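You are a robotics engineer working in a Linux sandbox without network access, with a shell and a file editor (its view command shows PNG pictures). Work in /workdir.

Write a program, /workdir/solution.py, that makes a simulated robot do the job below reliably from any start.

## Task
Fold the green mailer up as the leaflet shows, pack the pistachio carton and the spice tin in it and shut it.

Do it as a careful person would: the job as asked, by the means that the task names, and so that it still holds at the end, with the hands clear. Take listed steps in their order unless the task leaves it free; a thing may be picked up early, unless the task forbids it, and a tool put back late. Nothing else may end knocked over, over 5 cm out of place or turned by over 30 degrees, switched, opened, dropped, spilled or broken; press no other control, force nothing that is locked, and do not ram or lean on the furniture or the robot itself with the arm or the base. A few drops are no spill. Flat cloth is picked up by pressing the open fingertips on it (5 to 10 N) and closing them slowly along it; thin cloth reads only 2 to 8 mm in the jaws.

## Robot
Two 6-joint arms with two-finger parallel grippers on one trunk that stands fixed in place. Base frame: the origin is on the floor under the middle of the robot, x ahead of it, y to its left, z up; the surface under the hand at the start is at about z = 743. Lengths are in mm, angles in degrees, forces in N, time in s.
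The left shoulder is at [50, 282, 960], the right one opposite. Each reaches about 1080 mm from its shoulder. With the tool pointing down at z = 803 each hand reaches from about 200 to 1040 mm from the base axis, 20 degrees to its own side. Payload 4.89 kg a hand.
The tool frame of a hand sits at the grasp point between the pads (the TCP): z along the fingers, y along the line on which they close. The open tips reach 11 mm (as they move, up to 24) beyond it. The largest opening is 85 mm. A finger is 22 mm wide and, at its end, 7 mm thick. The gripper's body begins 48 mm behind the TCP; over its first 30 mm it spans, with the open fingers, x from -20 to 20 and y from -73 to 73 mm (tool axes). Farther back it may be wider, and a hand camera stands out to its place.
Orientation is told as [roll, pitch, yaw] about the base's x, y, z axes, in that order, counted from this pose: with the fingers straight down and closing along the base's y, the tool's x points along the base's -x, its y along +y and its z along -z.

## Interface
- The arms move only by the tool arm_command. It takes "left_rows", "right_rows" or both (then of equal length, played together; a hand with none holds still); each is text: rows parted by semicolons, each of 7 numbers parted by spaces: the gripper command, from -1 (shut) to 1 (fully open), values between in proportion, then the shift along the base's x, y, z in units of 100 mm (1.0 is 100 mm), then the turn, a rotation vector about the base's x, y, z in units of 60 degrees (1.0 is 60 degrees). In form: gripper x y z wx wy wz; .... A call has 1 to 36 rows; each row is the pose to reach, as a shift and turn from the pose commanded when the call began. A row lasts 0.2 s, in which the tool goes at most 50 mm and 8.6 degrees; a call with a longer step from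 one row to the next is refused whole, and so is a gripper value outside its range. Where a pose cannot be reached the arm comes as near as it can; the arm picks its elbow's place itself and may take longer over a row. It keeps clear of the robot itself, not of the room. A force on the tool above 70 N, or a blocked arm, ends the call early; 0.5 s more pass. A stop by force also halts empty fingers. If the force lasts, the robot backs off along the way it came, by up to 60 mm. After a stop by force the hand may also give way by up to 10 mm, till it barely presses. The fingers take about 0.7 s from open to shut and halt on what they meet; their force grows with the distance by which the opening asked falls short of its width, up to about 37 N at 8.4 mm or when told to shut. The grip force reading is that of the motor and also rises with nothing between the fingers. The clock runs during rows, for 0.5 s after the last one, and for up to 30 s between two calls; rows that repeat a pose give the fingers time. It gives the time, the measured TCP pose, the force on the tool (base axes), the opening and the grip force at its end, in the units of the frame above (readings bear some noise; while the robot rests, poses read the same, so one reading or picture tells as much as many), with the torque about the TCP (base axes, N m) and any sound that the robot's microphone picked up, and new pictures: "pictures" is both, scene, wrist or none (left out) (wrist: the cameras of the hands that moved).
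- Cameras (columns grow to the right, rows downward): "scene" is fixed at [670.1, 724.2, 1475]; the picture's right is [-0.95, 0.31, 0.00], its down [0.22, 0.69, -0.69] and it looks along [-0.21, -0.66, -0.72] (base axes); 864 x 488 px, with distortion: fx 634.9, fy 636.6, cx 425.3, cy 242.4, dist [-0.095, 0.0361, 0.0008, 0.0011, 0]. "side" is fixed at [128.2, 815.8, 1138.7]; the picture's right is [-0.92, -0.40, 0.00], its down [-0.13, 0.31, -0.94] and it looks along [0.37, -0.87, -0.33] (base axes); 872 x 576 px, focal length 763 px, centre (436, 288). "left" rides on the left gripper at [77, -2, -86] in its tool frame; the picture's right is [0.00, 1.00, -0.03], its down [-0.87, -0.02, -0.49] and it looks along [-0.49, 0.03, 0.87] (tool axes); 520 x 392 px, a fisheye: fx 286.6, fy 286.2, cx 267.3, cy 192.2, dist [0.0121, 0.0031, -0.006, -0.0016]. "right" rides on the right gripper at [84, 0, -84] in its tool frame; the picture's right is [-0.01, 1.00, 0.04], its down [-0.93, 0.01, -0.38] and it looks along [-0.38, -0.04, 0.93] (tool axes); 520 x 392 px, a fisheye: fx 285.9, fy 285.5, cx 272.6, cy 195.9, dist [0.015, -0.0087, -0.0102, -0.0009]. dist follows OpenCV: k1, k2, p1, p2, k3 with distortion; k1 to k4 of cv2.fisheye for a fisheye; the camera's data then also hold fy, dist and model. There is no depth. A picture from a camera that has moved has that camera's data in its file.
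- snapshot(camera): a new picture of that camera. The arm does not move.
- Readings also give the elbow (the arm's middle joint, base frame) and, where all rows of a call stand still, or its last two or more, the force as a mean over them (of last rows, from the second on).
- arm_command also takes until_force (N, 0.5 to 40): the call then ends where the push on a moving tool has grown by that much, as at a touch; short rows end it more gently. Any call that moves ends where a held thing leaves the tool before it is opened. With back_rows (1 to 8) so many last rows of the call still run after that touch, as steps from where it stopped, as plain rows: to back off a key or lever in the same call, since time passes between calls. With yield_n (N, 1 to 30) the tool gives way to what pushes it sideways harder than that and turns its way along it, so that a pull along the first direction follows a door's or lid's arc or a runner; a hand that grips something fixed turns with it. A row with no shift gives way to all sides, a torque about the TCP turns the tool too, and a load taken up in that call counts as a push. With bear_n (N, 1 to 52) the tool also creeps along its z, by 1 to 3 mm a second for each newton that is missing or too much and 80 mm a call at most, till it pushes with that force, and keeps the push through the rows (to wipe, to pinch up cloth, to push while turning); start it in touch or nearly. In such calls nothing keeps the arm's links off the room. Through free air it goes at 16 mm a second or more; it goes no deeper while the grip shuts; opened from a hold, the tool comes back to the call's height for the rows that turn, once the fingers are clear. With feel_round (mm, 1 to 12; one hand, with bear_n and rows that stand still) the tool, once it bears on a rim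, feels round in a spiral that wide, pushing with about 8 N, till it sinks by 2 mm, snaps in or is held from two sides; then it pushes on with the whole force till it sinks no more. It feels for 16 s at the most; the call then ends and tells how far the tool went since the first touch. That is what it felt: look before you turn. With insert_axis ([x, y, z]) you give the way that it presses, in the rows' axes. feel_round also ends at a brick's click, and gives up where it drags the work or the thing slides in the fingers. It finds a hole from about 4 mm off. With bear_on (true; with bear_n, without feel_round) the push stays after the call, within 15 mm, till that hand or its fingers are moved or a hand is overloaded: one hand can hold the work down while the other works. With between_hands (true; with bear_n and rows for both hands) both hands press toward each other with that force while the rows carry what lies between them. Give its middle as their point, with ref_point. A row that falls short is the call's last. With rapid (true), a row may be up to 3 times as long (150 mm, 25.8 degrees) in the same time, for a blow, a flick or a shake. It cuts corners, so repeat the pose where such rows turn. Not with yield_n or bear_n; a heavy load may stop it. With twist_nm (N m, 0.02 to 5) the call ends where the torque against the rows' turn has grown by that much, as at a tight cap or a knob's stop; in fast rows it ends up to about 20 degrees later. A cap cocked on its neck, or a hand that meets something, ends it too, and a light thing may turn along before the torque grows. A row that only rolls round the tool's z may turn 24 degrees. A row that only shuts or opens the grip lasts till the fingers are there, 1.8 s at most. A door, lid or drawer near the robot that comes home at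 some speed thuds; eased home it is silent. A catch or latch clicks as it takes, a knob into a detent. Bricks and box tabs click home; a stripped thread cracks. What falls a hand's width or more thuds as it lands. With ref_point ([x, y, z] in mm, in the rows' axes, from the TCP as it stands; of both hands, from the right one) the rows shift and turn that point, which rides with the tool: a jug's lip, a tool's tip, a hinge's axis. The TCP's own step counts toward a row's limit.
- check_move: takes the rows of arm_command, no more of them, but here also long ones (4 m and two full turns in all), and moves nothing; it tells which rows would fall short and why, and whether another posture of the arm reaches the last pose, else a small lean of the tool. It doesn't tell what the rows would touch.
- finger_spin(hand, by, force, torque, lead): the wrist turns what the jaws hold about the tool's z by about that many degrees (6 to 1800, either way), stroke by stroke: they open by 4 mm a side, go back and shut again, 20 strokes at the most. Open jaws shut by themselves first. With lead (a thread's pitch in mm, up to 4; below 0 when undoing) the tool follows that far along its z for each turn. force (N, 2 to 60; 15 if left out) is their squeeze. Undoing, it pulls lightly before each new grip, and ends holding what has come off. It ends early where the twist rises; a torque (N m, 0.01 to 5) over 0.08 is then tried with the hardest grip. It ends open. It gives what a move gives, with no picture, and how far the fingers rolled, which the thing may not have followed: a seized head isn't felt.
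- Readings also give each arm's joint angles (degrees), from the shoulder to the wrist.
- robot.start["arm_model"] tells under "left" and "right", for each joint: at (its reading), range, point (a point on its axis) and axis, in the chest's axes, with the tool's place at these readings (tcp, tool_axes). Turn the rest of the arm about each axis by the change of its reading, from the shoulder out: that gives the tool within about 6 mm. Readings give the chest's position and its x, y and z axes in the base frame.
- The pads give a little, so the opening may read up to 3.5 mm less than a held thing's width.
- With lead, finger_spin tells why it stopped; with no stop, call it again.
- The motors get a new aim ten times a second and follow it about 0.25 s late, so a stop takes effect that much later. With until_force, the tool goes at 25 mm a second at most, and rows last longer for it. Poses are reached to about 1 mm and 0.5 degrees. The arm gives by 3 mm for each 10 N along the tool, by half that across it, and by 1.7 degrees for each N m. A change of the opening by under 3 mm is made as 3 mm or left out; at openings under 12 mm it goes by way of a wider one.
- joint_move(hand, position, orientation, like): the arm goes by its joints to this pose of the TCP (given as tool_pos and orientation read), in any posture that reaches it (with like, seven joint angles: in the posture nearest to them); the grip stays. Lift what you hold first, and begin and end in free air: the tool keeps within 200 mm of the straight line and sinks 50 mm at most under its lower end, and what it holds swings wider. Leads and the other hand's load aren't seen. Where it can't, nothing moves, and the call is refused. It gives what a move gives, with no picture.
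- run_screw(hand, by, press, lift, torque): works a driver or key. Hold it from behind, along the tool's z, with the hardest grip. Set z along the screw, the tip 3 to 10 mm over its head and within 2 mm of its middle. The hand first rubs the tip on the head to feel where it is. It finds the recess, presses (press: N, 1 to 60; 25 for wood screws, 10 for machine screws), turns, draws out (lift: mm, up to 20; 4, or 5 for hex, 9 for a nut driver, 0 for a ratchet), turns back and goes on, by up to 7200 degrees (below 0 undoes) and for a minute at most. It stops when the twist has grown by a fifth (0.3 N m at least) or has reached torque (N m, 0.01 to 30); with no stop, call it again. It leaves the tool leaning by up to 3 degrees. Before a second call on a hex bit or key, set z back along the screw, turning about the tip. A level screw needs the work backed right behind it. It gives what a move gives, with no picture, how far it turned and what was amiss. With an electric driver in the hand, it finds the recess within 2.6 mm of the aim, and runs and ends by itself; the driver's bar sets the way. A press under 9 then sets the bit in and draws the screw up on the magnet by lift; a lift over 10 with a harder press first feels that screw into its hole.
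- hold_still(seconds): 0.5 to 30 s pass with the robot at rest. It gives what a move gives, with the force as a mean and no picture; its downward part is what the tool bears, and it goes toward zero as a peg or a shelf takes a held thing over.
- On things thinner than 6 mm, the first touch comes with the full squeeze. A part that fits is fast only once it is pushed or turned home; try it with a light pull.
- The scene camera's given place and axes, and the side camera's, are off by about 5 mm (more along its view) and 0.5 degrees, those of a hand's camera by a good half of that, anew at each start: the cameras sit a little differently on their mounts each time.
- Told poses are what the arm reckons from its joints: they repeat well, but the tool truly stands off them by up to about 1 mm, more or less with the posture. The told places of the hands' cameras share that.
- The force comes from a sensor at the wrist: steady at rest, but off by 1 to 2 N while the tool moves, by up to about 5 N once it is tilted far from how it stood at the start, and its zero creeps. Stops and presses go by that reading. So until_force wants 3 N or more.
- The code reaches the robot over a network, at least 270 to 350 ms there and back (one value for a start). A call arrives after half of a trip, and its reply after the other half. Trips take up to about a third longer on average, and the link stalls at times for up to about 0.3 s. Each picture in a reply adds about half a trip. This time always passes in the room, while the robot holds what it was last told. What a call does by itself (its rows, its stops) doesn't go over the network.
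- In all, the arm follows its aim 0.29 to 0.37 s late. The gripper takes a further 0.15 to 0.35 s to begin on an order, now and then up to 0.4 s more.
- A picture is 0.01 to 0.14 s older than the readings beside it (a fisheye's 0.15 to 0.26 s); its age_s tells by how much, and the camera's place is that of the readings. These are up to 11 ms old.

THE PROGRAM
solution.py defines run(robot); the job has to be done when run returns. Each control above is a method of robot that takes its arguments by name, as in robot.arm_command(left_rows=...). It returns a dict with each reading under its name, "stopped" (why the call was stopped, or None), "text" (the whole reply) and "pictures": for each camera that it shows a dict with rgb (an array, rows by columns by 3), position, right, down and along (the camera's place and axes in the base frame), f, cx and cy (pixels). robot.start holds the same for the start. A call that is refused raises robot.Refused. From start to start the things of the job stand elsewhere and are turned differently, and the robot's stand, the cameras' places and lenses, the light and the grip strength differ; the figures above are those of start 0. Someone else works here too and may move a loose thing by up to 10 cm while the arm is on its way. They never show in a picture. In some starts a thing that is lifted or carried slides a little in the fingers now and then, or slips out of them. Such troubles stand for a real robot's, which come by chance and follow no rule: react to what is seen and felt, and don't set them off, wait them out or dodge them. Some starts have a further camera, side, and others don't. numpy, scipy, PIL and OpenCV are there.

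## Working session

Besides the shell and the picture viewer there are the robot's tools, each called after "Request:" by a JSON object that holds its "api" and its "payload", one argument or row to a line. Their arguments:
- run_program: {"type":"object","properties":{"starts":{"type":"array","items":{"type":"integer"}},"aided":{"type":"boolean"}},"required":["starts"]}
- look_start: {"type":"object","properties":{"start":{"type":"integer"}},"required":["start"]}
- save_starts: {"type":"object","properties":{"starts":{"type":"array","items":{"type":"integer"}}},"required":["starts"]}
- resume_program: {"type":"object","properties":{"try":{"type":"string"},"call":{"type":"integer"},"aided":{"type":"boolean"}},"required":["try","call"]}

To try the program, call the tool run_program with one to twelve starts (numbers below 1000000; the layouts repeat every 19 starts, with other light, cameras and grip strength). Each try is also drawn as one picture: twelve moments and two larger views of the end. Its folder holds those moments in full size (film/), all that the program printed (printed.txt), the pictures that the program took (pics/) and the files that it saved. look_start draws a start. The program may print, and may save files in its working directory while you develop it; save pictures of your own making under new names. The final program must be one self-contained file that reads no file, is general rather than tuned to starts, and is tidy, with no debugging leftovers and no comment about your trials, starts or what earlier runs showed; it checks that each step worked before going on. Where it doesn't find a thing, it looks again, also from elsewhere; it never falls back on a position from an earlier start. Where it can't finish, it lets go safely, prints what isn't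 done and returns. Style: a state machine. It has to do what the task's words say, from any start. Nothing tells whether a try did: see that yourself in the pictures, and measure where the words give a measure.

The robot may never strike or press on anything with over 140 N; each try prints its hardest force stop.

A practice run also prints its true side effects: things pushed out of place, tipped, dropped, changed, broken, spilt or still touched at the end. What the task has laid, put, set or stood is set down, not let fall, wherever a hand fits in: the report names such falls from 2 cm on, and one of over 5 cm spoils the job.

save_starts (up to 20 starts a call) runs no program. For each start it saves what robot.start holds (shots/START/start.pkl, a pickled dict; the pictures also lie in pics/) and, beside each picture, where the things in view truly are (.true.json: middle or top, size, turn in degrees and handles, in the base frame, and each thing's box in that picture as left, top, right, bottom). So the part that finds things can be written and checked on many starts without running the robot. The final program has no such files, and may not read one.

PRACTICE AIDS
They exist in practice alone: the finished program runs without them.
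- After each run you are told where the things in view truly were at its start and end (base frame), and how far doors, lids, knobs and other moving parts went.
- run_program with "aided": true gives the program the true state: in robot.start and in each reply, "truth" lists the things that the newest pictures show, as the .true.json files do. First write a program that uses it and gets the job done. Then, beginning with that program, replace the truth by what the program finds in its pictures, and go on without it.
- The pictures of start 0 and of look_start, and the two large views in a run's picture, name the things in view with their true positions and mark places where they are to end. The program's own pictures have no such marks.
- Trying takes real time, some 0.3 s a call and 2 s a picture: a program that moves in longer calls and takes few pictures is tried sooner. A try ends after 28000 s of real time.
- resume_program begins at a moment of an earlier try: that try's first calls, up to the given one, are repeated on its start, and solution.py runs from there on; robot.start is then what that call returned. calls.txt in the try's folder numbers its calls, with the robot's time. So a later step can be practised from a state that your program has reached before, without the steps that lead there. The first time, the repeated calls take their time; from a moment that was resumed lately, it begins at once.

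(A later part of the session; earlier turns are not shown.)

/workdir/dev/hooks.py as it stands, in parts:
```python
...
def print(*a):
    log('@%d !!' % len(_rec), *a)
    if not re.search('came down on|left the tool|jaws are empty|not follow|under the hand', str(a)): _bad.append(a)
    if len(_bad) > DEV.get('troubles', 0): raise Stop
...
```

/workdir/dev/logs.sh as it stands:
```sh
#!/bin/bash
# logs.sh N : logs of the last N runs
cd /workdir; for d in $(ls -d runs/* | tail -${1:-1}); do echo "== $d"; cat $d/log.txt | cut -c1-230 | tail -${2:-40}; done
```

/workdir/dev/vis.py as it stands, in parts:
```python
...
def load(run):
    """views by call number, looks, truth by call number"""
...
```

Request:
{"api": "run_program", "payload": {
  "starts": [1,4,0,8,12,24,33,37],
  "aided": true
}}

```text
start 1: the program ran to its end; ended at 921 s after 424 calls; force stops 0; side effects: spice tin was dropped, not set down; spice tin was let fall 9 cm into its place; picture: runs/052_start1/film.png
truly, at the start (base frame, mm): green mailer middle [484.0, 28.0, 751.0], turned -85.0 degrees; pistachio carton middle [472.0, 373.0, 759.0], turned 35.0 degrees; green mailer inside top [488.0, 28.0, 753.0], turned -85.0 degrees; spice tin middle [543.0, -266.0, 758.0], turned -43.0 degrees; green mailer right inner wall middle [499.0, -163.0, 751.0], turned to 0.0 degrees (shut 90.0, open 0.0); green mailer right wall top middle [496.0, -130.0, 751.0], turned to 0.0 degrees (shut 90.0, open 0.0); green mailer right outer wall middle [494.0, -96.0, 751.0], turned to -0.0 degrees (shut 90.0, open 0.0); green mailer right back ear middle [578.0, -80.0, 751.0], turned to 0.0 degrees (shut 90.0, open 0.0); green mailer left lid wing middle [648.0, 145.0,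 751.0], turned to 0.0 degrees (shut 90.0, open 0.0); mailer leaflet middle [883.0, 101.0, 882.0], turned -78.0 degrees; green mailer right front ear middle [408.0, -94.0, 751.0], turned to -0.0 degrees (shut 90.0, open 0.0); green mailer left back ear middle [560.0, 149.0, 751.0], turned to 0.0 degrees (shut 90.0, open 0.0); green mailer right lid wing middle [665.0, -63.0, 751.0], turned to 0.0 degrees (shut 90.0, open 0.0); green mailer left inner wall middle [469.0, 218.0, 751.0], turned to 0.0 degrees (shut 90.0, open 0.0); green mailer back wall middle [571.0, 35.0, 751.0], turned to -0.0 degrees (shut 90.0, open 0.0); green mailer left wall top middle [471.0, 185.0, 751.0], turned to 0.0 degrees (shut 90.0, open 0.0)
truly, at the end (base frame, mm): green mailer middle [596.0, 48.0, 751.0], turned -83.0 degrees; pistachio carton middle [595.0, 64.0, 762.0], turned 7.0 degrees; green mailer inside top [600.0, 49.0, 753.0], turned -83.0 degrees; spice tin middle [625.0, -1.0, 761.0], turned 4.0 degrees; green mailer right wall top middle [607.0, -41.0, 812.0], turned to 92.0 degrees (shut 90.0, open 0.0); green mailer left wall top middle [586.0, 138.0, 812.0], turned to 92.7 degrees (shut 90.0, open 0.0); green mailer right front ear middle [575.0, -45.0, 781.0], turned to 89.5 degrees (shut 90.0, open 0.0); green mailer left front ear middle [554.0, 134.0, 781.0], turned to 89.5 degrees (shut 90.0, open 0.0); green mailer right lid wing middle [606.0, -33.0, 787.0], turned to 89.0 degrees (shut 90.0, open 0.0); green mailer right outer wall middle [607.0, -45.0, 782.0], turned to 89.6 degrees (shut 90.0, open 0.0); green mailer left lid wing middle [587.0, 130.0, 787.0], turned to 89.0 degrees (shut 90.0, open 0.0); green mailer left outer wall middle [585.0, 141.0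, 782.0], turned to 89.6 degrees (shut 90.0, open 0.0); green mailer right inner wall middle [606.0, -38.0, 782.0], turned to 87.3 degrees (shut 90.0, open 0.0); green mailer left inner wall middle [586.0, 134.0, 782.0], turned to 86.7 degrees (shut 90.0, open 0.0); green mailer right back ear middle [637.0, -38.0, 780.0], turned to 89.5 degrees (shut 90.0, open 0.0); green mailer left back ear middle [616.0, 141.0, 780.0], turned to 89.5 degrees (shut 90.0, open 0.0)
truly, parts that move: green mailer right inner wall turns from 90 (shut) to 0 (open) degrees: 0 at the start, 0 to 113.1 on the way, 87.3 at the end; green mailer right wall top turns from 90 (shut) to 0 (open) degrees: 0 at the start, -0.2 to 93.3 on the way, 92 at the end; green mailer right outer wall turns from 90 (shut) to 0 (open) degrees: -0 at the start, -0.1 to 90.4 on the way, 89.6 at the end; green mailer right back ear turns from 90 (shut) to 0 (open) degrees: 0 at the start, -1 to 138.2 on the way, 89.5 at the end; green mailer left lid wing turns from 90 (shut) to 0 (open) degrees: 0 at the start, -0.3 to 93.3 on the way, 89 at the end; green mailer right front ear turns from 90 (shut) to 0 (open) degrees: -0 at the start, -2.6 to 140.9 on the way, 89.5 at the end; green mailer left back ear turns from 90 (shut) to 0 (open) degrees: 0 at the start, -1 to 138.1 on the way, 89.5 at the end; green mailer right lid wing turns from 90 (shut) to 0 (open) degrees: 0 at the start, -0.4 to 93.9 on the way, 89 at the end

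start 4: the program ran to its end; ended at 937 s after 423 calls; force stops 0; side effects: none; picture: runs/052_start4/film.png
truly, at the start (base frame, mm): green mailer middle [524.0, -68.0, 743.0], turned -113.0 degrees; pistachio carton middle [527.0, 344.0, 750.0], turned 158.0 degrees; green mailer inside top [527.0, -69.0, 745.0], turned -113.0 degrees; spice tin middle [580.0, -315.0, 751.0], turned -94.0 degrees; green mailer right lid wing middle [642.0, -232.0, 743.0], turned to 0.0 degrees (shut 90.0, open 0.0); green mailer right back ear middle [557.0, -207.0, 743.0], turned to 0.0 degrees (shut 90.0, open 0.0); green mailer lid middle [682.0, -136.0, 743.0], turned to -0.0 degrees (shut 90.0, open 0.0); green mailer back wall middle [604.0, -102.0, 743.0], turned to -0.0 degrees (shut 90.0, open 0.0); green mailer right outer wall middle [475.0, -182.0, 743.0], turned to -0.0 degrees (shut 90.0, open 0.0); green mailer right wall top middle [462.0, -213.0, 743.0], turned to 0.0 degrees (shut 90.0, open 0.0); green mailer right inner wall middle [449.0, -244.0, 743.0], turned to 0.0 degrees (shut 90.0, open 0.0); green mailer tuck flap middle [757.0, -168.0, 743.0], turned to -0.0 degrees (shut 90.0, open 0.0); green mailer left inner wall middle [599.0, 108.0, 743.0], turned to 0.0 degrees (shut 90.0, open 0.0); green mailer left wall top middle [586.0, 77.0, 743.0], turned to 0.0 degrees (shut 90.0, open 0.0); green mailer right front ear middle [400.0, -140.0, 743.0], turned to -0.0 degrees (shut 90.0, open 0.0); green mailer left front ear middle [490.0, 71.0, 743.0], turned to -0.0 degrees (shut 90.0, open 0.0)
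truly, at the end (base frame, mm): green mailer middle [622.0, 3.0, 743.0], turned -90.0 degrees; pistachio carton middle [625.0, 19.0, 753.0], turned 180.0 degrees; green mailer inside top [626.0, 3.0, 745.0], turned -90.0 degrees; spice tin middle [635.0, -46.0, 754.0], turned -60.0 degrees; green mailer right wall top middle [622.0, -87.0, 804.0], turned to 92.3 degrees (shut 90.0, open 0.0); green mailer left wall top middle [622.0, 94.0, 804.0], turned to 91.9 degrees (shut 90.0, open 0.0); green mailer right front ear middle [590.0, -87.0, 773.0], turned to 89.5 degrees (shut 90.0, open 0.0); green mailer left front ear middle [590.0, 93.0, 773.0], turned to 89.5 degrees (shut 90.0, open 0.0); green mailer right lid wing middle [623.0, -79.0, 779.0], turned to 89.0 degrees (shut 90.0, open 0.0); green mailer right outer wall middle [622.0, -90.0, 774.0], turned to 89.6 degrees (shut 90.0, open 0.0); green mailer right inner wall middle [622.0, -83.0, 774.0], turned to 87.0 degrees (shut 90.0, open 0.0); green mailer left lid wing middle [623.0, 86.0, 779.0], turned to 89.0 degrees (shut 90.0, open 0.0); green mailer left outer wall middle [622.0, 97.0, 774.0], turned to 89.6 degrees (shut 90.0, open 0.0); green mailer left inner wall middle [622.0, 90.0, 774.0], turned to 87.4 degrees (shut 90.0, open 0.0); green mailer right back ear middle [653.0, -87.0, 772.0], turned to 89.5 degrees (shut 90.0, open 0.0); green mailer left back ear middle [653.0, 93.0, 772.0], turned to 89.5 degrees (shut 90.0, open 0.0)
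truly, parts that move: green mailer right lid wing turns from 90 (shut) to 0 (open) degrees: 0 at the start, -0.6 to 93.3 on the way, 89 at the end; green mailer right back ear turns from 90 (shut) to 0 (open) degrees: 0 at the start, -1.3 to 138.3 on the way, 89.5 at the end; green mailer lid turns from 90 (shut) to 0 (open) degrees: -0 at the start, -1.4 to 91.2 on the way, 91.2 at the end; green mailer back wall turns from 90 (shut) to 0 (open) degrees: -0 at the start, -0 to 135.4 on the way, 91.3 at the end; green mailer right outer wall turns from 90 (shut) to 0 (open) degrees: -0 at the start, -0.1 to 90.4 on the way, 89.6 at the end; green mailer right wall top turns from 90 (shut) to 0 (open) degrees: 0 at the start, -0.2 to 93.6 on the way, 92.3 at the end; green mailer right inner wall turns from 90 (shut) to 0 (open) degrees: 0 at the start, 0 to 113.9 on the way, 87 at the end; green mailer tuck flap turns from 90 (shut) to 0 (open) degrees: -0 at the start, -0 to 106.5 on the way, 88.4 at the end

start 0: the program ran to its end; ended at 1019 s after 442 calls; force stops 0; side effects: none; picture: runs/052_start0/film.png
truly, at the start (base frame, mm): green mailer middle [509.0, 5.0, 745.0], turned -52.0 degrees; pistachio carton middle [470.0, 335.0, 752.0], turned -117.0 degrees; green mailer inside top [512.0, 7.0, 746.0], turned -52.0 degrees; spice tin middle [479.0, -304.0, 751.0], turned -77.0 degrees; green mailer left lid wing middle [580.0, 194.0, 745.0], turned to 0.0 degrees (shut 90.0, open 0.0); green mailer tuck flap middle [708.0, 163.0, 745.0], turned to -0.0 degrees (shut 90.0, open 0.0); green mailer lid middle [644.0, 112.0, 745.0], turned to -0.0 degrees (shut 90.0, open 0.0); green mailer left back ear middle [505.0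, 148.0, 745.0], turned to 0.0 degrees (shut 90.0, open 0.0); green mailer back wall middle [578.0, 59.0, 745.0], turned to -0.0 degrees (shut 90.0, open 0.0); green mailer right inner wall middle [628.0, -145.0, 745.0], turned to 0.0 degrees (shut 90.0, open 0.0); green mailer right wall top middle [607.0, -119.0, 745.0], turned to 0.0 degrees (shut 90.0, open 0.0); green mailer right lid wing middle [710.0, 31.0, 745.0], turned to 0.0 degrees (shut 90.0, open 0.0); green mailer left outer wall middle [432.0, 102.0, 745.0], turned to -0.0 degrees (shut 90.0, open 0.0); green mailer left wall top middle [411.0, 128.0, 745.0], turned to 0.0 degrees (shut 90.0, open 0.0); green mailer left inner wall middle [390.0, 154.0, 745.0], turned to 0.0 degrees (shut 90.0, open 0.0); green mailer right outer wall middle [586.0, -92.0, 745.0], turned to -0.0 degrees (shut 90.0, open 0.0)
truly, at the end (base frame, mm): green mailer middle [623.0, 1.0, 745.0], turned -93.0 degrees; pistachio carton middle [624.0, 18.0, 755.0], turned -2.0 degrees; green mailer inside top [627.0, 1.0, 746.0], turned -93.0 degrees; spice tin middle [644.0, -50.0, 754.0], turned -81.0 degrees; green mailer right wall top middle [619.0, -89.0, 806.0], turned to 92.6 degrees (shut 90.0, open 0.0); green mailer left wall top middle [628.0, 92.0, 806.0], turned to 91.8 degrees (shut 90.0, open 0.0); green mailer right front ear middle [587.0, -87.0, 774.0], turned to 89.5 degrees (shut 90.0, open 0.0); green mailer left front ear middle [596.0, 93.0, 774.0], turned to 89.5 degrees (shut 90.0, open 0.0); green mailer right lid wing middle [620.0, -81.0, 781.0], turned to 89.0 degrees (shut 90.0, open 0.0); green mailer right outer wall middle [619.0, -92.0, 776.0], turned to 89.6 degrees (shut 90.0, open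 0.0); green mailer left lid wing middle [628.0, 84.0, 781.0], turned to 89.0 degrees (shut 90.0, open 0.0); green mailer left outer wall middle [628.0, 95.0, 776.0], turned to 89.6 degrees (shut 90.0, open 0.0); green mailer right inner wall middle [619.0, -85.0, 776.0], turned to 86.8 degrees (shut 90.0, open 0.0); green mailer left inner wall middle [627.0, 88.0, 776.0], turned to 87.6 degrees (shut 90.0, open 0.0); green mailer right back ear middle [650.0, -90.0, 774.0], turned to 89.5 degrees (shut 90.0, open 0.0); green mailer left back ear middle [658.0, 90.0, 774.0], turned to 89.5 degrees (shut 90.0, open 0.0)
truly, parts that move: green mailer left lid wing turns from 90 (shut) to 0 (open) degrees: 0 at the start, -0.2 to 93 on the way, 89 at the end; green mailer tuck flap turns from 90 (shut) to 0 (open) degrees: -0 at the start, -0 to 108.1 on the way, 88.4 at the end; green mailer lid turns from 90 (shut) to 0 (open) degrees: -0 at the start, -1.2 to 91.2 on the way, 91.2 at the end; green mailer left back ear turns from 90 (shut) to 0 (open) degrees: 0 at the start, -1.1 to 138 on the way, 89.5 at the end; green mailer back wall turns from 90 (shut) to 0 (open) degrees: -0 at the start, -0 to 135.2 on the way, 91.3 at the end; green mailer right inner wall turns from 90 (shut) to 0 (open) degrees: 0 at the start, 0 to 114.1 on the way, 86.8 at the end; green mailer right wall top turns from 90 (shut) to 0 (open) degrees: 0 at the start, -0.2 to 93.7 on the way, 92.6 at the end; green mailer right lid wing turns from 90 (shut) to 0 (open) degrees: 0 at the start, -0.3 to 94.3 on the way, 89 at the end

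start 8: the program ran to its end; ended at 1184 s after 573 calls; force stops 0; side effects: none; picture: runs/052_start8/film.png
truly, at the start (base frame, mm): green mailer middle [722.0, -55.0, 743.0], turned -12.0 degrees; pistachio carton middle [556.0, 238.0, 751.0], turned -77.0 degrees; green mailer inside top [723.0, -51.0, 745.0], turned -12.0 degrees; spice tin middle [821.0, -237.0, 751.0], turned -49.0 degrees; green mailer left lid wing middle [655.0, 136.0, 743.0], turned to 0.0 degrees (shut 90.0, open 0.0); green mailer front wall middle [705.0, -140.0, 743.0], turned to 0.0 degrees (shut 90.0, open 0.0); green mailer left front ear middle [592.0, -115.0, 743.0], turned to -0.0 degrees (shut 90.0, open 0.0); green mailer left back ear middle [627.0, 52.0, 743.0], turned to 0.0 degrees (shut 90.0, open 0.0); green mailer tuck flap middle [774.0, 194.0, 743.0], turned to -0.0 degrees (shut 90.0, open 0.0); green mailer right front ear middle [817.0, -162.0, 743.0], turned to -0.0 degrees (shut 90.0, open 0.0); green mailer lid middle [758.0, 114.0, 743.0], turned to -0.0 degrees (shut 90.0, open 0.0); green mailer left inner wall middle [535.0, -16.0, 743.0], turned to 0.0 degrees (shut 90.0, open 0.0); green mailer left outer wall middle [601.0, -30.0, 743.0], turned to -0.0 degrees (shut 90.0, open 0.0); green mailer left wall top middle [568.0, -23.0, 743.0], turned to 0.0 degrees (shut 90.0, open 0.0); green mailer back wall middle [740.0, 31.0, 743.0], turned to -0.0 degrees (shut 90.0, open 0.0); green mailer right outer wall middle [844.0, -80.0, 743.0], turned to -0.0 degrees (shut 90.0, open 0.0)
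truly, at the end (base frame, mm): green mailer middle [671.0, -35.0, 743.0], turned -79.0 degrees; pistachio carton middle [669.0, -17.0, 754.0], turned -169.0 degrees; green mailer inside top [675.0, -34.0, 745.0], turned -79.0 degrees; spice tin middle [698.0, -78.0, 754.0], turned -30.0 degrees; green mailer left wall top middle [654.0, 54.0, 804.0], turned to 92.0 degrees (shut 90.0, open 0.0); green mailer right wall top middle [688.0, -124.0, 804.0], turned to 91.8 degrees (shut 90.0, open 0.0); green mailer left lid wing middle [651.0, 45.0, 801.0], turned to 88.5 degrees (shut 90.0, open 0.0); green mailer right lid wing middle [682.0, -117.0, 801.0], turned to 88.5 degrees (shut 90.0, open 0.0); green mailer left front ear middle [624.0, 48.0, 772.0], turned to 89.5 degrees (shut 90.0, open 0.0); green mailer right front ear middle [658.0, -129.0, 772.0], turned to 89.5 degrees (shut 90.0, open 0.0); green mailer left outer wall middle [654.0, 57.0, 774.0], turned to 89.6 degrees (shut 90.0, open 0.0); green mailer right outer wall middle [689.0, -127.0, 774.0], turned to 89.6 degrees (shut 90.0, open 0.0); green mailer tuck flap middle [600.0, -49.0, 829.0], turned to 44.0 degrees (shut 90.0, open 0.0); green mailer left inner wall middle [655.0, 50.0, 774.0], turned to 87.3 degrees (shut 90.0, open 0.0); green mailer right inner wall middle [687.0, -120.0, 774.0], turned to 87.5 degrees (shut 90.0, open 0.0); green mailer left back ear middle [685.0, 59.0, 772.0], turned to 89.5 degrees (shut 90.0, open 0.0)
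truly, parts that move: green mailer left lid wing turns from 90 (shut) to 0 (open) degrees: 0 at the start, -0.6 to 93.2 on the way, 88.5 at the end; green mailer front wall turns from 90 (shut) to 0 (open) degrees: 0 at the start, 0 to 139.2 on the way, 90.8 at the end; green mailer left front ear turns from 90 (shut) to 0 (open) degrees: -0 at the start, -3.5 to 141.1 on the way, 89.5 at the end; green mailer left back ear turns from 90 (shut) to 0 (open) degrees: 0 at the start, -1 to 136.9 on the way, 89.5 at the end; green mailer tuck flap turns from 90 (shut) to 0 (open) degrees: -0 at the start, -0 to 101.1 on the way, 44 at the end; green mailer right front ear turns from 90 (shut) to 0 (open) degrees: -0 at the start, -3.5 to 142.5 on the way, 89.5 at the end; green mailer lid turns from 90 (shut) to 0 (open) degrees: -0 at the start, -1.8 to 86.6 on the way, 69.9 at the end; green mailer left inner wall turns from 90 (shut) to 0 (open) degrees: 0 at the start, 0 to 111.2 on the way, 87.3 at the end

start 12: the program ran to its end; ended at 928 s after 408 calls; force stops 0; side effects: none; picture: runs/052_start12/film.png
truly, at the start (base frame, mm): green mailer middle [529.0, -172.0, 747.0], turned -106.0 degrees; pistachio carton middle [583.0, 165.0, 754.0], turned -34.0 degrees; green mailer inside top [533.0, -173.0, 749.0], turned -106.0 degrees; spice tin middle [519.0, -479.0, 755.0], turned -88.0 degrees; green mailer left inner wall middle [580.0, 12.0, 747.0], turned to 0.0 degrees (shut 90.0, open 0.0); green mailer left wall top middle [571.0, -20.0, 747.0], turned to 0.0 degrees (shut 90.0, open 0.0); green mailer left outer wall middle [562.0, -52.0, 747.0], turned to -0.0 degrees (shut 90.0, open 0.0); green mailer left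 front ear middle [477.0, -38.0, 747.0], turned to -0.0 degrees (shut 90.0, open 0.0); green mailer left back ear middle [642.0, -84.0, 747.0], turned to 0.0 degrees (shut 90.0, open 0.0); green mailer right inner wall middle [477.0, -356.0, 747.0], turned to 0.0 degrees (shut 90.0, open 0.0); green mailer right wall top middle [486.0, -324.0, 747.0], turned to 0.0 degrees (shut 90.0, open 0.0); green mailer right back ear middle [580.0, -305.0, 747.0], turned to 0.0 degrees (shut 90.0, open 0.0); green mailer front wall middle [445.0, -148.0, 747.0], turned to 0.0 degrees (shut 90.0, open 0.0); green mailer left lid wing middle [724.0, -118.0, 747.0], turned to 0.0 degrees (shut 90.0, open 0.0); green mailer right lid wing middle [667.0, -319.0, 747.0], turned to 0.0 degrees (shut 90.0, open 0.0); green mailer right outer wall middle [495.0, -291.0, 747.0], turned to -0.0 degrees (shut 90.0, open 0.0)
truly, at the end (base frame, mm): green mailer middle [611.0, -191.0, 747.0], turned -92.0 degrees; pistachio carton middle [616.0, -174.0, 757.0], turned -2.0 degrees; green mailer inside top [615.0, -191.0, 749.0], turned -92.0 degrees; spice tin middle [630.0, -240.0, 758.0], turned -59.0 degrees; green mailer right wall top middle [608.0, -281.0, 808.0], turned to 92.5 degrees (shut 90.0, open 0.0); green mailer left wall top middle [614.0, -101.0, 808.0], turned to 89.9 degrees (shut 90.0, open 0.0); green mailer right front ear middle [576.0, -280.0, 777.0], turned to 89.5 degrees (shut 90.0, open 0.0); green mailer left front ear middle [582.0, -100.0, 777.0], turned to 89.5 degrees (shut 90.0, open 0.0); green mailer right lid wing middle [609.0, -273.0, 783.0], turned to 89.0 degrees (shut 90.0, open 0.0); green mailer right outer wall middle [608.0, -284.0, 778.0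], turned to 89.6 degrees (shut 90.0, open 0.0); green mailer left lid wing middle [615.0, -108.0, 783.0], turned to 89.0 degrees (shut 90.0, open 0.0); green mailer left outer wall middle [614.0, -97.0, 778.0], turned to 89.5 degrees (shut 90.0, open 0.0); green mailer right inner wall middle [608.0, -277.0, 778.0], turned to 86.8 degrees (shut 90.0, open 0.0); green mailer left inner wall middle [614.0, -104.0, 778.0], turned to 89.5 degrees (shut 90.0, open 0.0); green mailer right back ear middle [639.0, -282.0, 776.0], turned to 89.5 degrees (shut 90.0, open 0.0); green mailer left back ear middle [645.0, -102.0, 776.0], turned to 89.5 degrees (shut 90.0, open 0.0)
truly, parts that move: green mailer left inner wall turns from 90 (shut) to 0 (open) degrees: 0 at the start, 0 to 110.8 on the way, 89.5 at the end; green mailer left wall top turns from 90 (shut) to 0 (open) degrees: 0 at the start, -0.1 to 90.7 on the way, 89.9 at the end; green mailer left outer wall turns from 90 (shut) to 0 (open) degrees: -0 at the start, -0 to 92.8 on the way, 89.5 at the end; green mailer left front ear turns from 90 (shut) to 0 (open) degrees: -0 at the start, -2 to 141.1 on the way, 89.5 at the end; green mailer left back ear turns from 90 (shut) to 0 (open) degrees: 0 at the start, -1.2 to 137.6 on the way, 89.5 at the end; green mailer right inner wall turns from 90 (shut) to 0 (open) degrees: 0 at the start, 0 to 111.4 on the way, 86.8 at the end; green mailer right wall top turns from 90 (shut) to 0 (open) degrees: 0 at the start, -0.2 to 93.7 on the way, 92.5 at the end; green mailer right back ear turns from 90 (shut) to 0 (open) degrees: 0 at the start, -1.2 to 138.2 on the way, 89.5 at the end

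start 24: the program ran to its end; ended at 889 s after 406 calls; force stops 0; side effects: none; picture: runs/052_start24/film.png
truly, at the start (base frame, mm): green mailer middle [651.0, -68.0, 738.0], turned -60.0 degrees; pistachio carton middle [579.0, 325.0, 745.0], turned -102.0 degrees; green mailer inside top [655.0, -66.0, 739.0], turned -60.0 degrees; spice tin middle [668.0, -313.0, 745.0], turned -85.0 degrees; green mailer right front ear middle [635.0, -211.0, 738.0], turned to -0.0 degrees (shut 90.0, open 0.0); green mailer front wall middle [576.0, -112.0, 738.0], turned to 0.0 degrees (shut 90.0, open 0.0); green mailer left inner wall middle [555.0, 97.0, 738.0], turned to 0.0 degrees (shut 90.0, open 0.0); green mailer left wall top middle [572.0, 68.0, 738.0], turned to 0.0 degrees (shut 90.0, open 0.0); green mailer left back ear middle [667.0, 74.0, 738.0], turned to 0.0 degrees (shut 90.0, open 0.0); green mailer right outer wall middle [713.0, -176.0, 738.0], turned to -0.0 degrees (shut 90.0, open 0.0); green mailer left front ear middle [519.0, -12.0, 738.0], turned to -0.0 degrees (shut 90.0, open 0.0); green mailer left outer wall middle [589.0, 39.0, 738.0], turned to -0.0 degrees (shut 90.0, open 0.0); green mailer right wall top middle [730.0, -205.0, 738.0], turned to 0.0 degrees (shut 90.0, open 0.0); green mailer left lid wing middle [748.0, 109.0, 738.0], turned to 0.0 degrees (shut 90.0, open 0.0); green mailer right inner wall middle [747.0, -234.0, 738.0], turned to 0.0 degrees (shut 90.0, open 0.0); green mailer back wall middle [726.0, -25.0, 738.0], turned to -0.0 degrees (shut 90.0, open 0.0)
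truly, at the end (base frame, mm): green mailer middle [630.0, -3.0, 738.0], turned -82.0 degrees; pistachio carton middle [629.0, 13.0, 748.0], turned 8.0 degrees; green mailer inside top [634.0, -2.0, 739.0], turned -82.0 degrees; spice tin middle [658.0, -51.0, 748.0], turned -48.0 degrees; green mailer right wall top middle [642.0, -92.0, 799.0], turned to 92.3 degrees (shut 90.0, open 0.0); green mailer left wall top middle [618.0, 86.0, 799.0], turned to 92.1 degrees (shut 90.0, open 0.0); green mailer right front ear middle [611.0, -97.0, 768.0], turned to 89.5 degrees (shut 90.0, open 0.0); green mailer left front ear middle [587.0, 82.0, 768.0], turned to 89.5 degrees (shut 90.0, open 0.0); green mailer right lid wing middle [642.0, -85.0, 774.0], turned to 89.0 degrees (shut 90.0, open 0.0); green mailer right outer wall middle [643.0, -96.0, 769.0], turned to 89.6 degrees (shut 90.0, open 0.0); green mailer left lid wing middle [620.0, 79.0, 774.0], turned to 89.0 degrees (shut 90.0, open 0.0); green mailer left outer wall middle [618.0, 90.0, 769.0], turned to 89.6 degrees (shut 90.0, open 0.0); green mailer right inner wall middle [642.0, -89.0, 769.0], turned to 87.0 degrees (shut 90.0, open 0.0); green mailer left inner wall middle [619.0, 83.0, 769.0], turned to 87.3 degrees (shut 90.0, open 0.0); green mailer right back ear middle [673.0, -88.0, 767.0], turned to 89.5 degrees (shut 90.0, open 0.0); green mailer left back ear middle [649.0, 90.0, 767.0], turned to 89.5 degrees (shut 90.0, open 0.0)
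truly, parts that move: green mailer right front ear turns from 90 (shut) to 0 (open) degrees: -0 at the start, -2.7 to 141.1 on the way, 89.5 at the end; green mailer front wall turns from 90 (shut) to 0 (open) degrees: 0 at the start, 0 to 138.1 on the way, 89.2 at the end; green mailer left inner wall turns from 90 (shut) to 0 (open) degrees: 0 at the start, 0 to 114 on the way, 87.3 at the end; green mailer left wall top turns from 90 (shut) to 0 (open) degrees: 0 at the start, -0.1 to 93.3 on the way, 92.1 at the end; green mailer left back ear turns from 90 (shut) to 0 (open) degrees: 0 at the start, -1.1 to 136.8 on the way, 89.5 at the end; green mailer right outer wall turns from 90 (shut) to 0 (open) degrees: -0 at the start, -0 to 90.4 on the way, 89.6 at the end; green mailer left front ear turns from 90 (shut) to 0 (open) degrees: -0 at the start, -2.8 to 140.1 on the way, 89.5 at the end; green mailer left outer wall turns from 90 (shut) to 0 (open) degrees: -0 at the start, -0 to 91.3 on the way, 89.6 at the end

start 33: the program ran to its end; ended at 895 s after 392 calls; force stops 0; side effects: none; picture: runs/052_start33/film.png
truly, at the start (base frame, mm): green mailer middle [419.0, -257.0, 737.0], turned -55.0 degrees; pistachio carton middle [513.0, 53.0, 745.0], turned -99.0 degrees; green mailer inside top [423.0, -255.0, 739.0], turned -55.0 degrees; spice tin middle [381.0, -501.0, 745.0], turned -107.0 degrees; green mailer left lid wing middle [502.0, -72.0, 737.0], turned to 0.0 degrees (shut 90.0, open 0.0); green mailer left back ear middle [424.0, -114.0, 737.0], turned to 0.0 degrees (shut 90.0, open 0.0); green mailer lid middle [561.0, -159.0, 737.0], turned to -0.0 degrees (shut 90.0, open 0.0); green mailer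 back wall middle [491.0, -207.0, 737.0], turned to -0.0 degrees (shut 90.0, open 0.0); green mailer right inner wall middle [528.0, -414.0, 737.0], turned to 0.0 degrees (shut 90.0, open 0.0); green mailer left outer wall middle [349.0, -155.0, 737.0], turned to -0.0 degrees (shut 90.0, open 0.0); green mailer left wall top middle [330.0, -127.0, 737.0], turned to 0.0 degrees (shut 90.0, open 0.0); green mailer left inner wall middle [311.0, -100.0, 737.0], turned to 0.0 degrees (shut 90.0, open 0.0); green mailer tuck flap middle [628.0, -112.0, 737.0], turned to -0.0 degrees (shut 90.0, open 0.0); green mailer right wall top middle [509.0, -387.0, 737.0], turned to 0.0 degrees (shut 90.0, open 0.0); green mailer right front ear middle [415.0, -400.0, 737.0], turned to -0.0 degrees (shut 90.0, open 0.0); green mailer right outer wall middle [490.0, -359.0, 737.0], turned to -0.0 degrees (shut 90.0, open 0.0)
truly, at the end (base frame, mm): green mailer middle [572.0, -169.0, 737.0], turned -92.0 degrees; pistachio carton middle [515.0, 180.0, 745.0], turned -11.0 degrees; green mailer inside top [576.0, -170.0, 739.0], turned -92.0 degrees; spice tin middle [392.0, -451.0, 745.0], turned -84.0 degrees; green mailer left lid wing middle [636.0, -67.0, 854.0], turned to 0.0 degrees (shut 90.0, open 0.0); green mailer right lid wing middle [630.0, -276.0, 854.0], turned to -1.5 degrees (shut 90.0, open 0.0); green mailer right inner wall middle [567.0, -348.0, 779.0], turned to 28.8 degrees (shut 90.0, open 0.0); green mailer left wall top middle [575.0, -79.0, 799.0], turned to 87.0 degrees (shut 90.0, open 0.0); green mailer tuck flap middle [635.0, -171.0, 935.0], turned to 1.2 degrees (shut 90.0, open 0.0); green mailer right front ear middle [536.0, -265.0, 768.0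], turned to 73.8 degrees (shut 90.0, open 0.0); green mailer left front ear middle [543.0, -78.0, 768.0], turned to 89.5 degrees (shut 90.0, open 0.0); green mailer right wall top middle [567.0, -324.0, 756.0], turned to 1.0 degrees (shut 90.0, open 0.0); green mailer left outer wall middle [575.0, -76.0, 768.0], turned to 89.5 degrees (shut 90.0, open 0.0); green mailer left inner wall middle [575.0, -83.0, 769.0], turned to 92.3 degrees (shut 90.0, open 0.0); green mailer lid middle [632.0, -171.0, 853.0], turned to -1.4 degrees (shut 90.0, open 0.0); green mailer right back ear middle [602.0, -266.0, 767.0], turned to 76.2 degrees (shut 90.0, open 0.0)
truly, parts that move: green mailer left lid wing turns from 90 (shut) to 0 (open) degrees: 0 at the start, 0 to 0 on the way, 0 at the end; green mailer left back ear turns from 90 (shut) to 0 (open) degrees: 0 at the start, -1 to 136.5 on the way, 89.5 at the end; green mailer lid turns from 90 (shut) to 0 (open) degrees: -0 at the start, -1.5 to 10.4 on the way, -1.4 at the end; green mailer back wall turns from 90 (shut) to 0 (open) degrees: -0 at the start, -0 to 135.1 on the way, 88.9 at the end; green mailer right inner wall turns from 90 (shut) to 0 (open) degrees: 0 at the start, 0 to 61.1 on the way, 28.8 at the end; green mailer left outer wall turns from 90 (shut) to 0 (open) degrees: -0 at the start, -0 to 91.6 on the way, 89.5 at the end; green mailer left wall top turns from 90 (shut) to 0 (open) degrees: 0 at the start, -0.1 to 87.8 on the way, 87 at the end; green mailer left inner wall turns from 90 (shut) to 0 (open) degrees: 0 at the start, 0 to 117 on the way, 92.3 at the end

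start 37: the program ran to its end; ended at 1006 s after 454 calls; force stops 0; side effects: none; picture: runs/052_start37/film.png
truly, at the start (base frame, mm): green mailer middle [559.0, -179.0, 750.0], turned -49.0 degrees; pistachio carton middle [595.0, 188.0, 757.0], turned -132.0 degrees; green mailer inside top [562.0, -176.0, 751.0], turned -49.0 degrees; spice tin middle [558.0, -390.0, 757.0], turned -99.0 degrees; green mailer right front ear middle [570.0, -322.0, 750.0], turned to -0.0 degrees (shut 90.0, open 0.0); green mailer left lid wing middle [622.0, 13.0, 750.0], turned to 0.0 degrees (shut 90.0, open 0.0); green mailer front wall middle [494.0, -236.0, 750.0], turned to 0.0 degrees (shut 90.0, open 0.0); green mailer tuck flap middle [752.0, -13.0, 750.0], turned to -0.0 degrees (shut 90.0, open 0.0); green mailer lid middle [690.0, -66.0, 750.0], turned to -0.0 degrees (shut 90.0, open 0.0); green mailer right outer wall middle [640.0, -273.0, 750.0], turned to -0.0 degrees (shut 90.0, open 0.0); green mailer left back ear middle [549.0, -36.0, 750.0], turned to 0.0 degrees (shut 90.0, open 0.0); green mailer right wall top middle [663.0, -298.0, 750.0], turned to 0.0 degrees (shut 90.0, open 0.0); green mailer right inner wall middle [684.0, -324.0, 750.0], turned to 0.0 degrees (shut 90.0, open 0.0); green mailer back wall middle [625.0, -122.0, 750.0], turned to -0.0 degrees (shut 90.0, open 0.0); green mailer left outer wall middle [478.0, -85.0, 750.0], turned to -0.0 degrees (shut 90.0, open 0.0); green mailer left wall top middle [456.0, -60.0, 750.0], turned to 0.0 degrees (shut 90.0, open 0.0)
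truly, at the end (base frame, mm): green mailer middle [618.0, -118.0, 750.0], turned -90.0 degrees; pistachio carton middle [615.0, -102.0, 760.0], turned 0.0 degrees; green mailer inside top [622.0, -119.0, 751.0], turned -90.0 degrees; spice tin middle [637.0, -165.0, 760.0], turned -84.0 degrees; green mailer right wall top middle [617.0, -209.0, 811.0], turned to 92.4 degrees (shut 90.0, open 0.0); green mailer left wall top middle [619.0, -28.0, 811.0], turned to 92.1 degrees (shut 90.0, open 0.0); green mailer left front ear middle [587.0, -28.0, 779.0], turned to 89.5 degrees (shut 90.0, open 0.0); green mailer right front ear middle [585.0, -208.0, 779.0], turned to 89.5 degrees (shut 90.0, open 0.0); green mailer right lid wing middle [618.0, -201.0, 786.0], turned to 89.0 degrees (shut 90.0, open 0.0); green mailer left lid wing middle [619.0, -36.0, 786.0], turned to 89.0 degrees (shut 90.0, open 0.0); green mailer right outer wall middle [617.0, -212.0, 780.0], turned to 89.6 degrees (shut 90.0, open 0.0); green mailer left outer wall middle [619.0, -25.0, 780.0], turned to 89.6 degrees (shut 90.0, open 0.0); green mailer right inner wall middle [617.0, -205.0, 780.0], turned to 86.9 degrees (shut 90.0, open 0.0); green mailer left inner wall middle [619.0, -32.0, 780.0], turned to 87.2 degrees (shut 90.0, open 0.0); green mailer right back ear middle [648.0, -209.0, 778.0], turned to 89.5 degrees (shut 90.0, open 0.0); green mailer left back ear middle [650.0, -29.0, 778.0], turned to 89.5 degrees (shut 90.0, open 0.0)
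truly, parts that move: green mailer right front ear turns from 90 (shut) to 0 (open) degrees: -0 at the start, -3.3 to 142.2 on the way, 89.5 at the end; green mailer left lid wing turns from 90 (shut) to 0 (open) degrees: 0 at the start, 0 to 93.7 on the way, 89 at the end; green mailer front wall turns from 90 (shut) to 0 (open) degrees: 0 at the start, 0 to 138.7 on the way, 89.2 at the end; green mailer tuck flap turns from 90 (shut) to 0 (open) degrees: -0 at the start, -0 to 120 on the way, 88.3 at the end; green mailer lid turns from 90 (shut) to 0 (open) degrees: -0 at the start, -1.5 to 91.2 on the way, 91.2 at the end; green mailer right outer wall turns from 90 (shut) to 0 (open) degrees: -0 at the start, -0 to 90.5 on the way, 89.6 at the end; green mailer left back ear turns from 90 (shut) to 0 (open) degrees: 0 at the start, -1.4 to 136.9 on the way, 89.5 at the end; green mailer right wall top turns from 90 (shut) to 0 (open) degrees: 0 at the start, -0.2 to 93.6 on the way, 92.4 at the end
```

```bash
cd /workdir && dev/logs.sh 8 199 | grep -E '==|!!|can:|Error'
```

```text
== runs/052_start0
@303 !! pack tin: the jaws are empty
@442 !! The mailer is folded, packed and shut.
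== runs/052_start1
@298 !! pack tin: stopped in row 16 (right hand): the held thing left the tool; the commanded pose is now the measured one
@343 !! pack carton: the jaws are empty
@424 !! The mailer is folded, packed and shut.
== runs/052_start12
@408 !! The mailer is folded, packed and shut.
== runs/052_start24
@406 !! The mailer is folded, packed and shut.
== runs/052_start33
@317 !! tuck right side: the side wall does not stand
@340 !! tuck right side: the side wall does not stand
@363 !! tuck right side: the side wall does not stand
@386 !! tuck right side: the side wall does not stand
@392 !! Not done: 'tuck right side' and the steps after it.
== runs/052_start37
@454 !! The mailer is folded, packed and shut.
== runs/052_start4
@423 !! The mailer is folded, packed and shut.
== runs/052_start8
@447 !! shut lid: the lid stands open
@487 !! shut lid: the lid stands open
@527 !! shut lid: the lid stands open
@567 !! shut lid: the lid stands open
@573 !! Not done: 'shut lid' and the steps after it.
```

```bash
cd /workdir && cp -r src src_052; ALL=1 python3 dev/show.py 52/1 288:299 | cut -c1-200; echo; ALL=1 python3 dev/show.py 52/8 419:442 | cut -c1-200; echo;  ALL=1 python3 dev/show.py 52/33 299:317 | cut -c1-200
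```

```text
290 pick_up<fetch R(305,-94,31 g85 F0,-1,0 ) B=89 eFR=90 eBL=90 eBR=90 oL=90 tL=93 iL=87 oR=90 tR=92 iR=87 F=89 eFL=90 M(-1,0,1,0)
291  R(305,-94,10 g85 F1,-1,0 ) 
292  R(305,-94,6 g62 F0,-1,-1 ) 
293  R(305,-94,6 g59 F0,-1,0 ) 
294  R(305,-94,6 g56 F0,-1,0 ) 
295  R(305,-94,6 g53 F1,0,-1 ) 
296  R(305,-94,6 g52 F0,0,-1 ) 
297  R(305,-95,20 g52 F1,-1,-1 ) 
298 set_down<pack R(12,16,98 g57 F1,-1,-1 )  heard: thud stopped in row 16 (right hand): the held thing left the tool; the commanded
299 let_go<recover R(12,16,97 g70 F1,-1,0 ) 

419 both<tuck_wings L(-82,-20,87 g3 F0,3,1 pad+/WL:-1) R(83,-20,87 g3 F1,-2,1 pad+/WR:-0) F=89 B=91 Lid=43 T=32 WL=89 eFL=90 eFR=90 eBL=90 oL=90 tL=92 iL=87 WR=89 eBR=90 oR=90 tR=92 iR=87 M(1,1,1,0)
420 leave_wing<shut_lid L(-82,-20,87 g16 F1,3,-1 ) 
421  L(-173,-52,114 g16 F0,2,-2 )  M(0,2,1,0)
422 shut_lid<shut_lid L(-19,-25,179 g64 F-2,-2,0 )  M(0,4,0,0)
423  L(-19,-23,135 g64 F-1,-1,2 pad+/Lid:-0 pad-/T:-0) T=36 M(1,5,0,0)
424 leave_wing<shut_lid R(83,-19,87 g16 F0,-2,1 ) WR=88
425  R(172,-51,113 g16 F-1,-2,0 )  M(0,4,0,0)
426 shut_lid<shut_lid R(170,-30,120 g0 F-1,-1,-2 ) 
427 hold_rim<shut_lid R(97,-17,72 g0 F-1,-1,-1 pad+/WR:1) 
428 hold<hold_rim R(96,-18,62 g0 F1,-6,10 pad+/WR:1 pad+/oR:-1 pad+/tR:-1) 
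429  R(96,-18,61 g0 F1,-8,18 pad+/WR:0 pad-/oR:-2 pad-/tR:-2 pad-/iR:1) 
430 shut_lid<shut_lid L(-20,-26,128 g60 F-1,-1,1 pad-/T:-1) Lid=46 T=44
431  L(-20,-27,122 g57 F-1,-3,3 pad-/T:-1) Lid=48 T=56
432  L(-19,-25,114 g48 F0,-4,4 pad-/T:-1) Lid=52 T=74 M(0,6,-1,0)
433  L(-20,-21,108 g36 F0,-3,3 pad+/Lid:-0 pad-/T:-0) Lid=54 T=97 M(0,8,-2,0)
434  L(-20,-24,101 g36 F0,-3,3 pad+/Lid:1 pad-/T:-0) Lid=59 T=101
435  L(-20,-26,95 g37 F-2,1,8 pad+/Lid:-0 pad-/T:-1) Lid=61
436  L(-19,-29,92 g43 F-4,6,18 pad+/Lid:-1 pad-/T:-0) F=88 T=97
437  L(-19,-43,79 g60 F0,1,2 pad+/Lid:-1 pad-/T:-1) Lid=69 T=68
438  L(-19,-48,75 g60 F-2,2,2 pad+/Lid:-1) Lid=76 T=56
439  L(-19,-50,71 g60 F-2,0,2 pad+/Lid:-1) Lid=82
440  L(-19,-51,68 g61 F-1,0,8 pad+/Lid:-1) F=90 Lid=86 T=48
441  L(-19,-48,68 g61 F-4,4,12 pad+/Lid:-1) T=43
442  L(-19,-47,66 g62 F-1,6,15 pad+/Lid:-2) T=40

301 hold_floor<tuck_side L(-25,-4,15 g0 F0,0,0 ) B=86 eFR=73 eBL=90 eBR=72 oL=90 oR=22 iR=29 F=86 eFL=90 tL=87 iL=92 M(0,-1,0,0)
302 hold<hold_floor L(-24,-3,6 g0 F-6,-4,19 pad-/floor:-1)  M(0,0,0,0)
303  L(-24,-3,5 g0 F-7,-6,26 pad-/floor:-1) 
304 push_ears_in<tuck_side R(117,-4,56 g24 F0,-1,0 ) 
305  R(110,-5,51 g24 F0,0,0 pad+/eFR:1 pad-/eBR:0 coupl-/WR:-3) B=89 eFR=81 eBR=78 oR=19 F=88
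306  R(118,-19,121 g24 F0,-1,0 ) Lid=-2 WR=-2 eFR=74 M(1,0,0,0)
307 roll_side<tuck_side R(216,-4,126 g0 F-1,-1,0 ) 
308 bend_side<roll_side R(204,-4,66 g0 F0,-1,1 pad-/iR:-1) 
309  R(166,-4,78 g0 F0,-1,0 ) oR=17
310  R(63,-4,93 g0 F0,-1,0 coupl-/T:0) 
311  R(57,-3,62 g0 F0,-1,0 coupl-/Lid:-1) HANDS(17, 'conn', 'conn') 
312  R(166,-4,86 g0 F0,0,0 ) 
313 stand_side<tuck_side R(147,-16,59 g0 F0,0,0 ) 
314  R(98,-16,74 g0 F0,0,0 ) 
315  R(96,-16,71 g0 F0,-1,0 ) 
316 crease_rim<tuck_side R(94,-16,67 g0 F0,-1,1 ) 
317  R(93,-16,64 g0 F0,0,0 ) 
```

```bash
cd /workdir && cat > dev/sliplog.py <<'EOF'
import sys,pickle,glob; import numpy as np
for d in sorted(glob.glob('/workdir/runs/0[4-9]*')):
    if int(d.split('/')[-1][:3])<int(sys.argv[1]): continue
    try: rec=pickle.load(open(d+'/rec.pkl','rb'))
    except Exception: continue
    for i,r in enumerate(rec):
        st=r['rep'].get('stopped') or ''
        if 'left the tool' in st and r['tag'][:4] in('set_','pick'):
            n='left' if r['hands'][0]<0 else 'right'; print(d.split('/')[-1],r['n'],r['tag'],st[:18],' '.join('[w%.1f F%.0f z%.0f]'%(q['rep'][n+'_grip_width'],q['rep'][n+'_gripper_force'],q['rep'][n+'_tool_pos'][2]-q['frame'][0][2]) for q in rec[i-3:i+1]))
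EOF
python3 dev/sliplog.py 45; sed -n 296,300p runs/052_start1/calls.txt | cut -c1-260
```

```text
045_start14 84 pick_up<fetch stopped in row 3 ( [w62.3 F0 z24] [w59.2 F0 z24] [w56.3 F0 z25] [w54.5 F12 z26]
047_start14 60 pick_up<fetch stopped in row 3 ( [w62.3 F0 z23] [w59.2 F0 z25] [w56.3 F0 z25] [w54.5 F13 z26]
047_start14 415 set_down<pack stopped in row 4 ( [w56.3 F0 z25] [w54.5 F32 z26] [w54.5 F32 z40] [w53.1 F1 z40]
047_start14 452 pick_up<fetch stopped in row 3 ( [w62.3 F0 z24] [w59.2 F0 z25] [w56.3 F0 z25] [w62.3 F1 z26]
047_start14 453 pick_up<fetch stopped in row 1 ( [w59.2 F0 z25] [w56.3 F0 z25] [w62.3 F1 z26] [w55.1 F2 z26]
047_start14 454 pick_up<fetch stopped in row 1 ( [w56.3 F0 z25] [w62.3 F1 z26] [w55.1 F2 z26] [w60.9 F2 z26]
047_start14 455 pick_up<fetch stopped in row 1 ( [w62.3 F1 z26] [w55.1 F2 z26] [w60.9 F2 z26] [w60.0 F2 z26]
047_start14 456 pick_up<fetch stopped in row 1 ( [w55.1 F2 z26] [w60.9 F2 z26] [w60.0 F2 z26] [w54.5 F3 z26]
296 671.8 s arm_command
297 673.2 s arm_command
298 677.9 s arm_command
299 680.0 s arm_command
300 684.5 s arm_commandTraceback (most recent call last):
  File "/workdir/dev/sliplog.py", line 9, in <module>
    n='left' if r['hands'][0]<0 else 'right'; print(d.split('/')[-1],r['n'],r['tag'],st[:18],' '.join('[w%.1f F%.0f z%.0f]'%(q['rep'][n+'_grip_width'],q['rep'][n+'_gripper_force'],q['rep'][n+'_tool_pos'][2]-q['frame'][0][2]) for q in rec[i-3:i+1]))
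                                                                                             ~~~~~~~~^^^^^^^^^^^^^^^^^^^^^^^^^^^^^^^^^^^^^^^^^^^^^^^^^^^^^^^^^^^^^^^^^^^^^^^^^^^^^^^^^^^^^^^^^^^^^^^^^^^^^^^^^^^^^^^^^^^^^^^^^^^^^^^^^^^^^^^^^^^^^^^^^^
  File "/workdir/dev/sliplog.py", line 9, in <genexpr>
    n='left' if r['hands'][0]<0 else 'right'; print(d.split('/')[-1],r['n'],r['tag'],st[:18],' '.join('[w%.1f F%.0f z%.0f]'%(q['rep'][n+'_grip_width'],q['rep'][n+'_gripper_force'],q['rep'][n+'_tool_pos'][2]-q['frame'][0][2]) for q in rec[i-3:i+1]))
                                                                                                                             ~~~~~~~~^^^^^^^^^^^^^^^^^
KeyError: 'right_grip_width'
```

```bash
cd /workdir && sed -i "s/for q in rec\[i-3:i+1\])/for q in rec[i-3:i+1] if n+'_grip_width' in q['rep'])/" dev/sliplog.py; python3 dev/sliplog.py 48
```

```text
048_start15 39 set_down<make_room stopped in row 10  [w58.0 F17 z25] [w58.0 F17 z39] [w56.4 F0 z39]
048_start3 351 pick_up<fetch stopped in row 3 ( [w59.3 F0 z24] [w56.4 F0 z24] [w53.3 F0 z25] [w54.5 F2 z26]
048_start3 352 pick_up<fetch stopped in row 1 ( [w56.4 F0 z24] [w53.3 F0 z25] [w54.5 F2 z26] [w52.3 F1 z26]
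048_start3 353 pick_up<fetch stopped in row 1 ( [w53.3 F0 z25] [w54.5 F2 z26] [w52.3 F1 z26] [w53.5 F1 z26]
048_start3 355 pick_up<fetch stopped in row 2 ( [w52.3 F1 z26] [w53.5 F1 z26] [w51.1 F27 z26] [w49.7 F0 z40]
048_start3 386 pick_up<fetch stopped in row 3 ( [w59.3 F0 z24] [w56.4 F0 z25] [w53.3 F0 z26] [w51.1 F3 z26]
048_start3 387 pick_up<fetch stopped in row 1 ( [w56.4 F0 z25] [w53.3 F0 z26] [w51.1 F3 z26] [w51.1 F2 z26]
048_start6 356 pick_up<fetch stopped in row 1 ( [w59.2 F0 z24] [w56.4 F0 z25] [w52.4 F27 z25] [w53.2 F0 z30]
052_start0 332 pick_up<fetch stopped in row 3 ( [w62.6 F0 z23] [w59.2 F0 z24] [w56.4 F0 z25] [w54.1 F18 z25]
052_start1 298 set_down<pack stopped in row 16  [w52.8 F0 z26] [w51.7 F36 z26] [w51.7 F36 z40] [w57.2 F2 z116]
052_start33 60 pick_up<fetch stopped in row 3 ( [w62.4 F0 z24] [w59.2 F0 z24] [w56.4 F0 z25] [w54.4 F29 z26]
```

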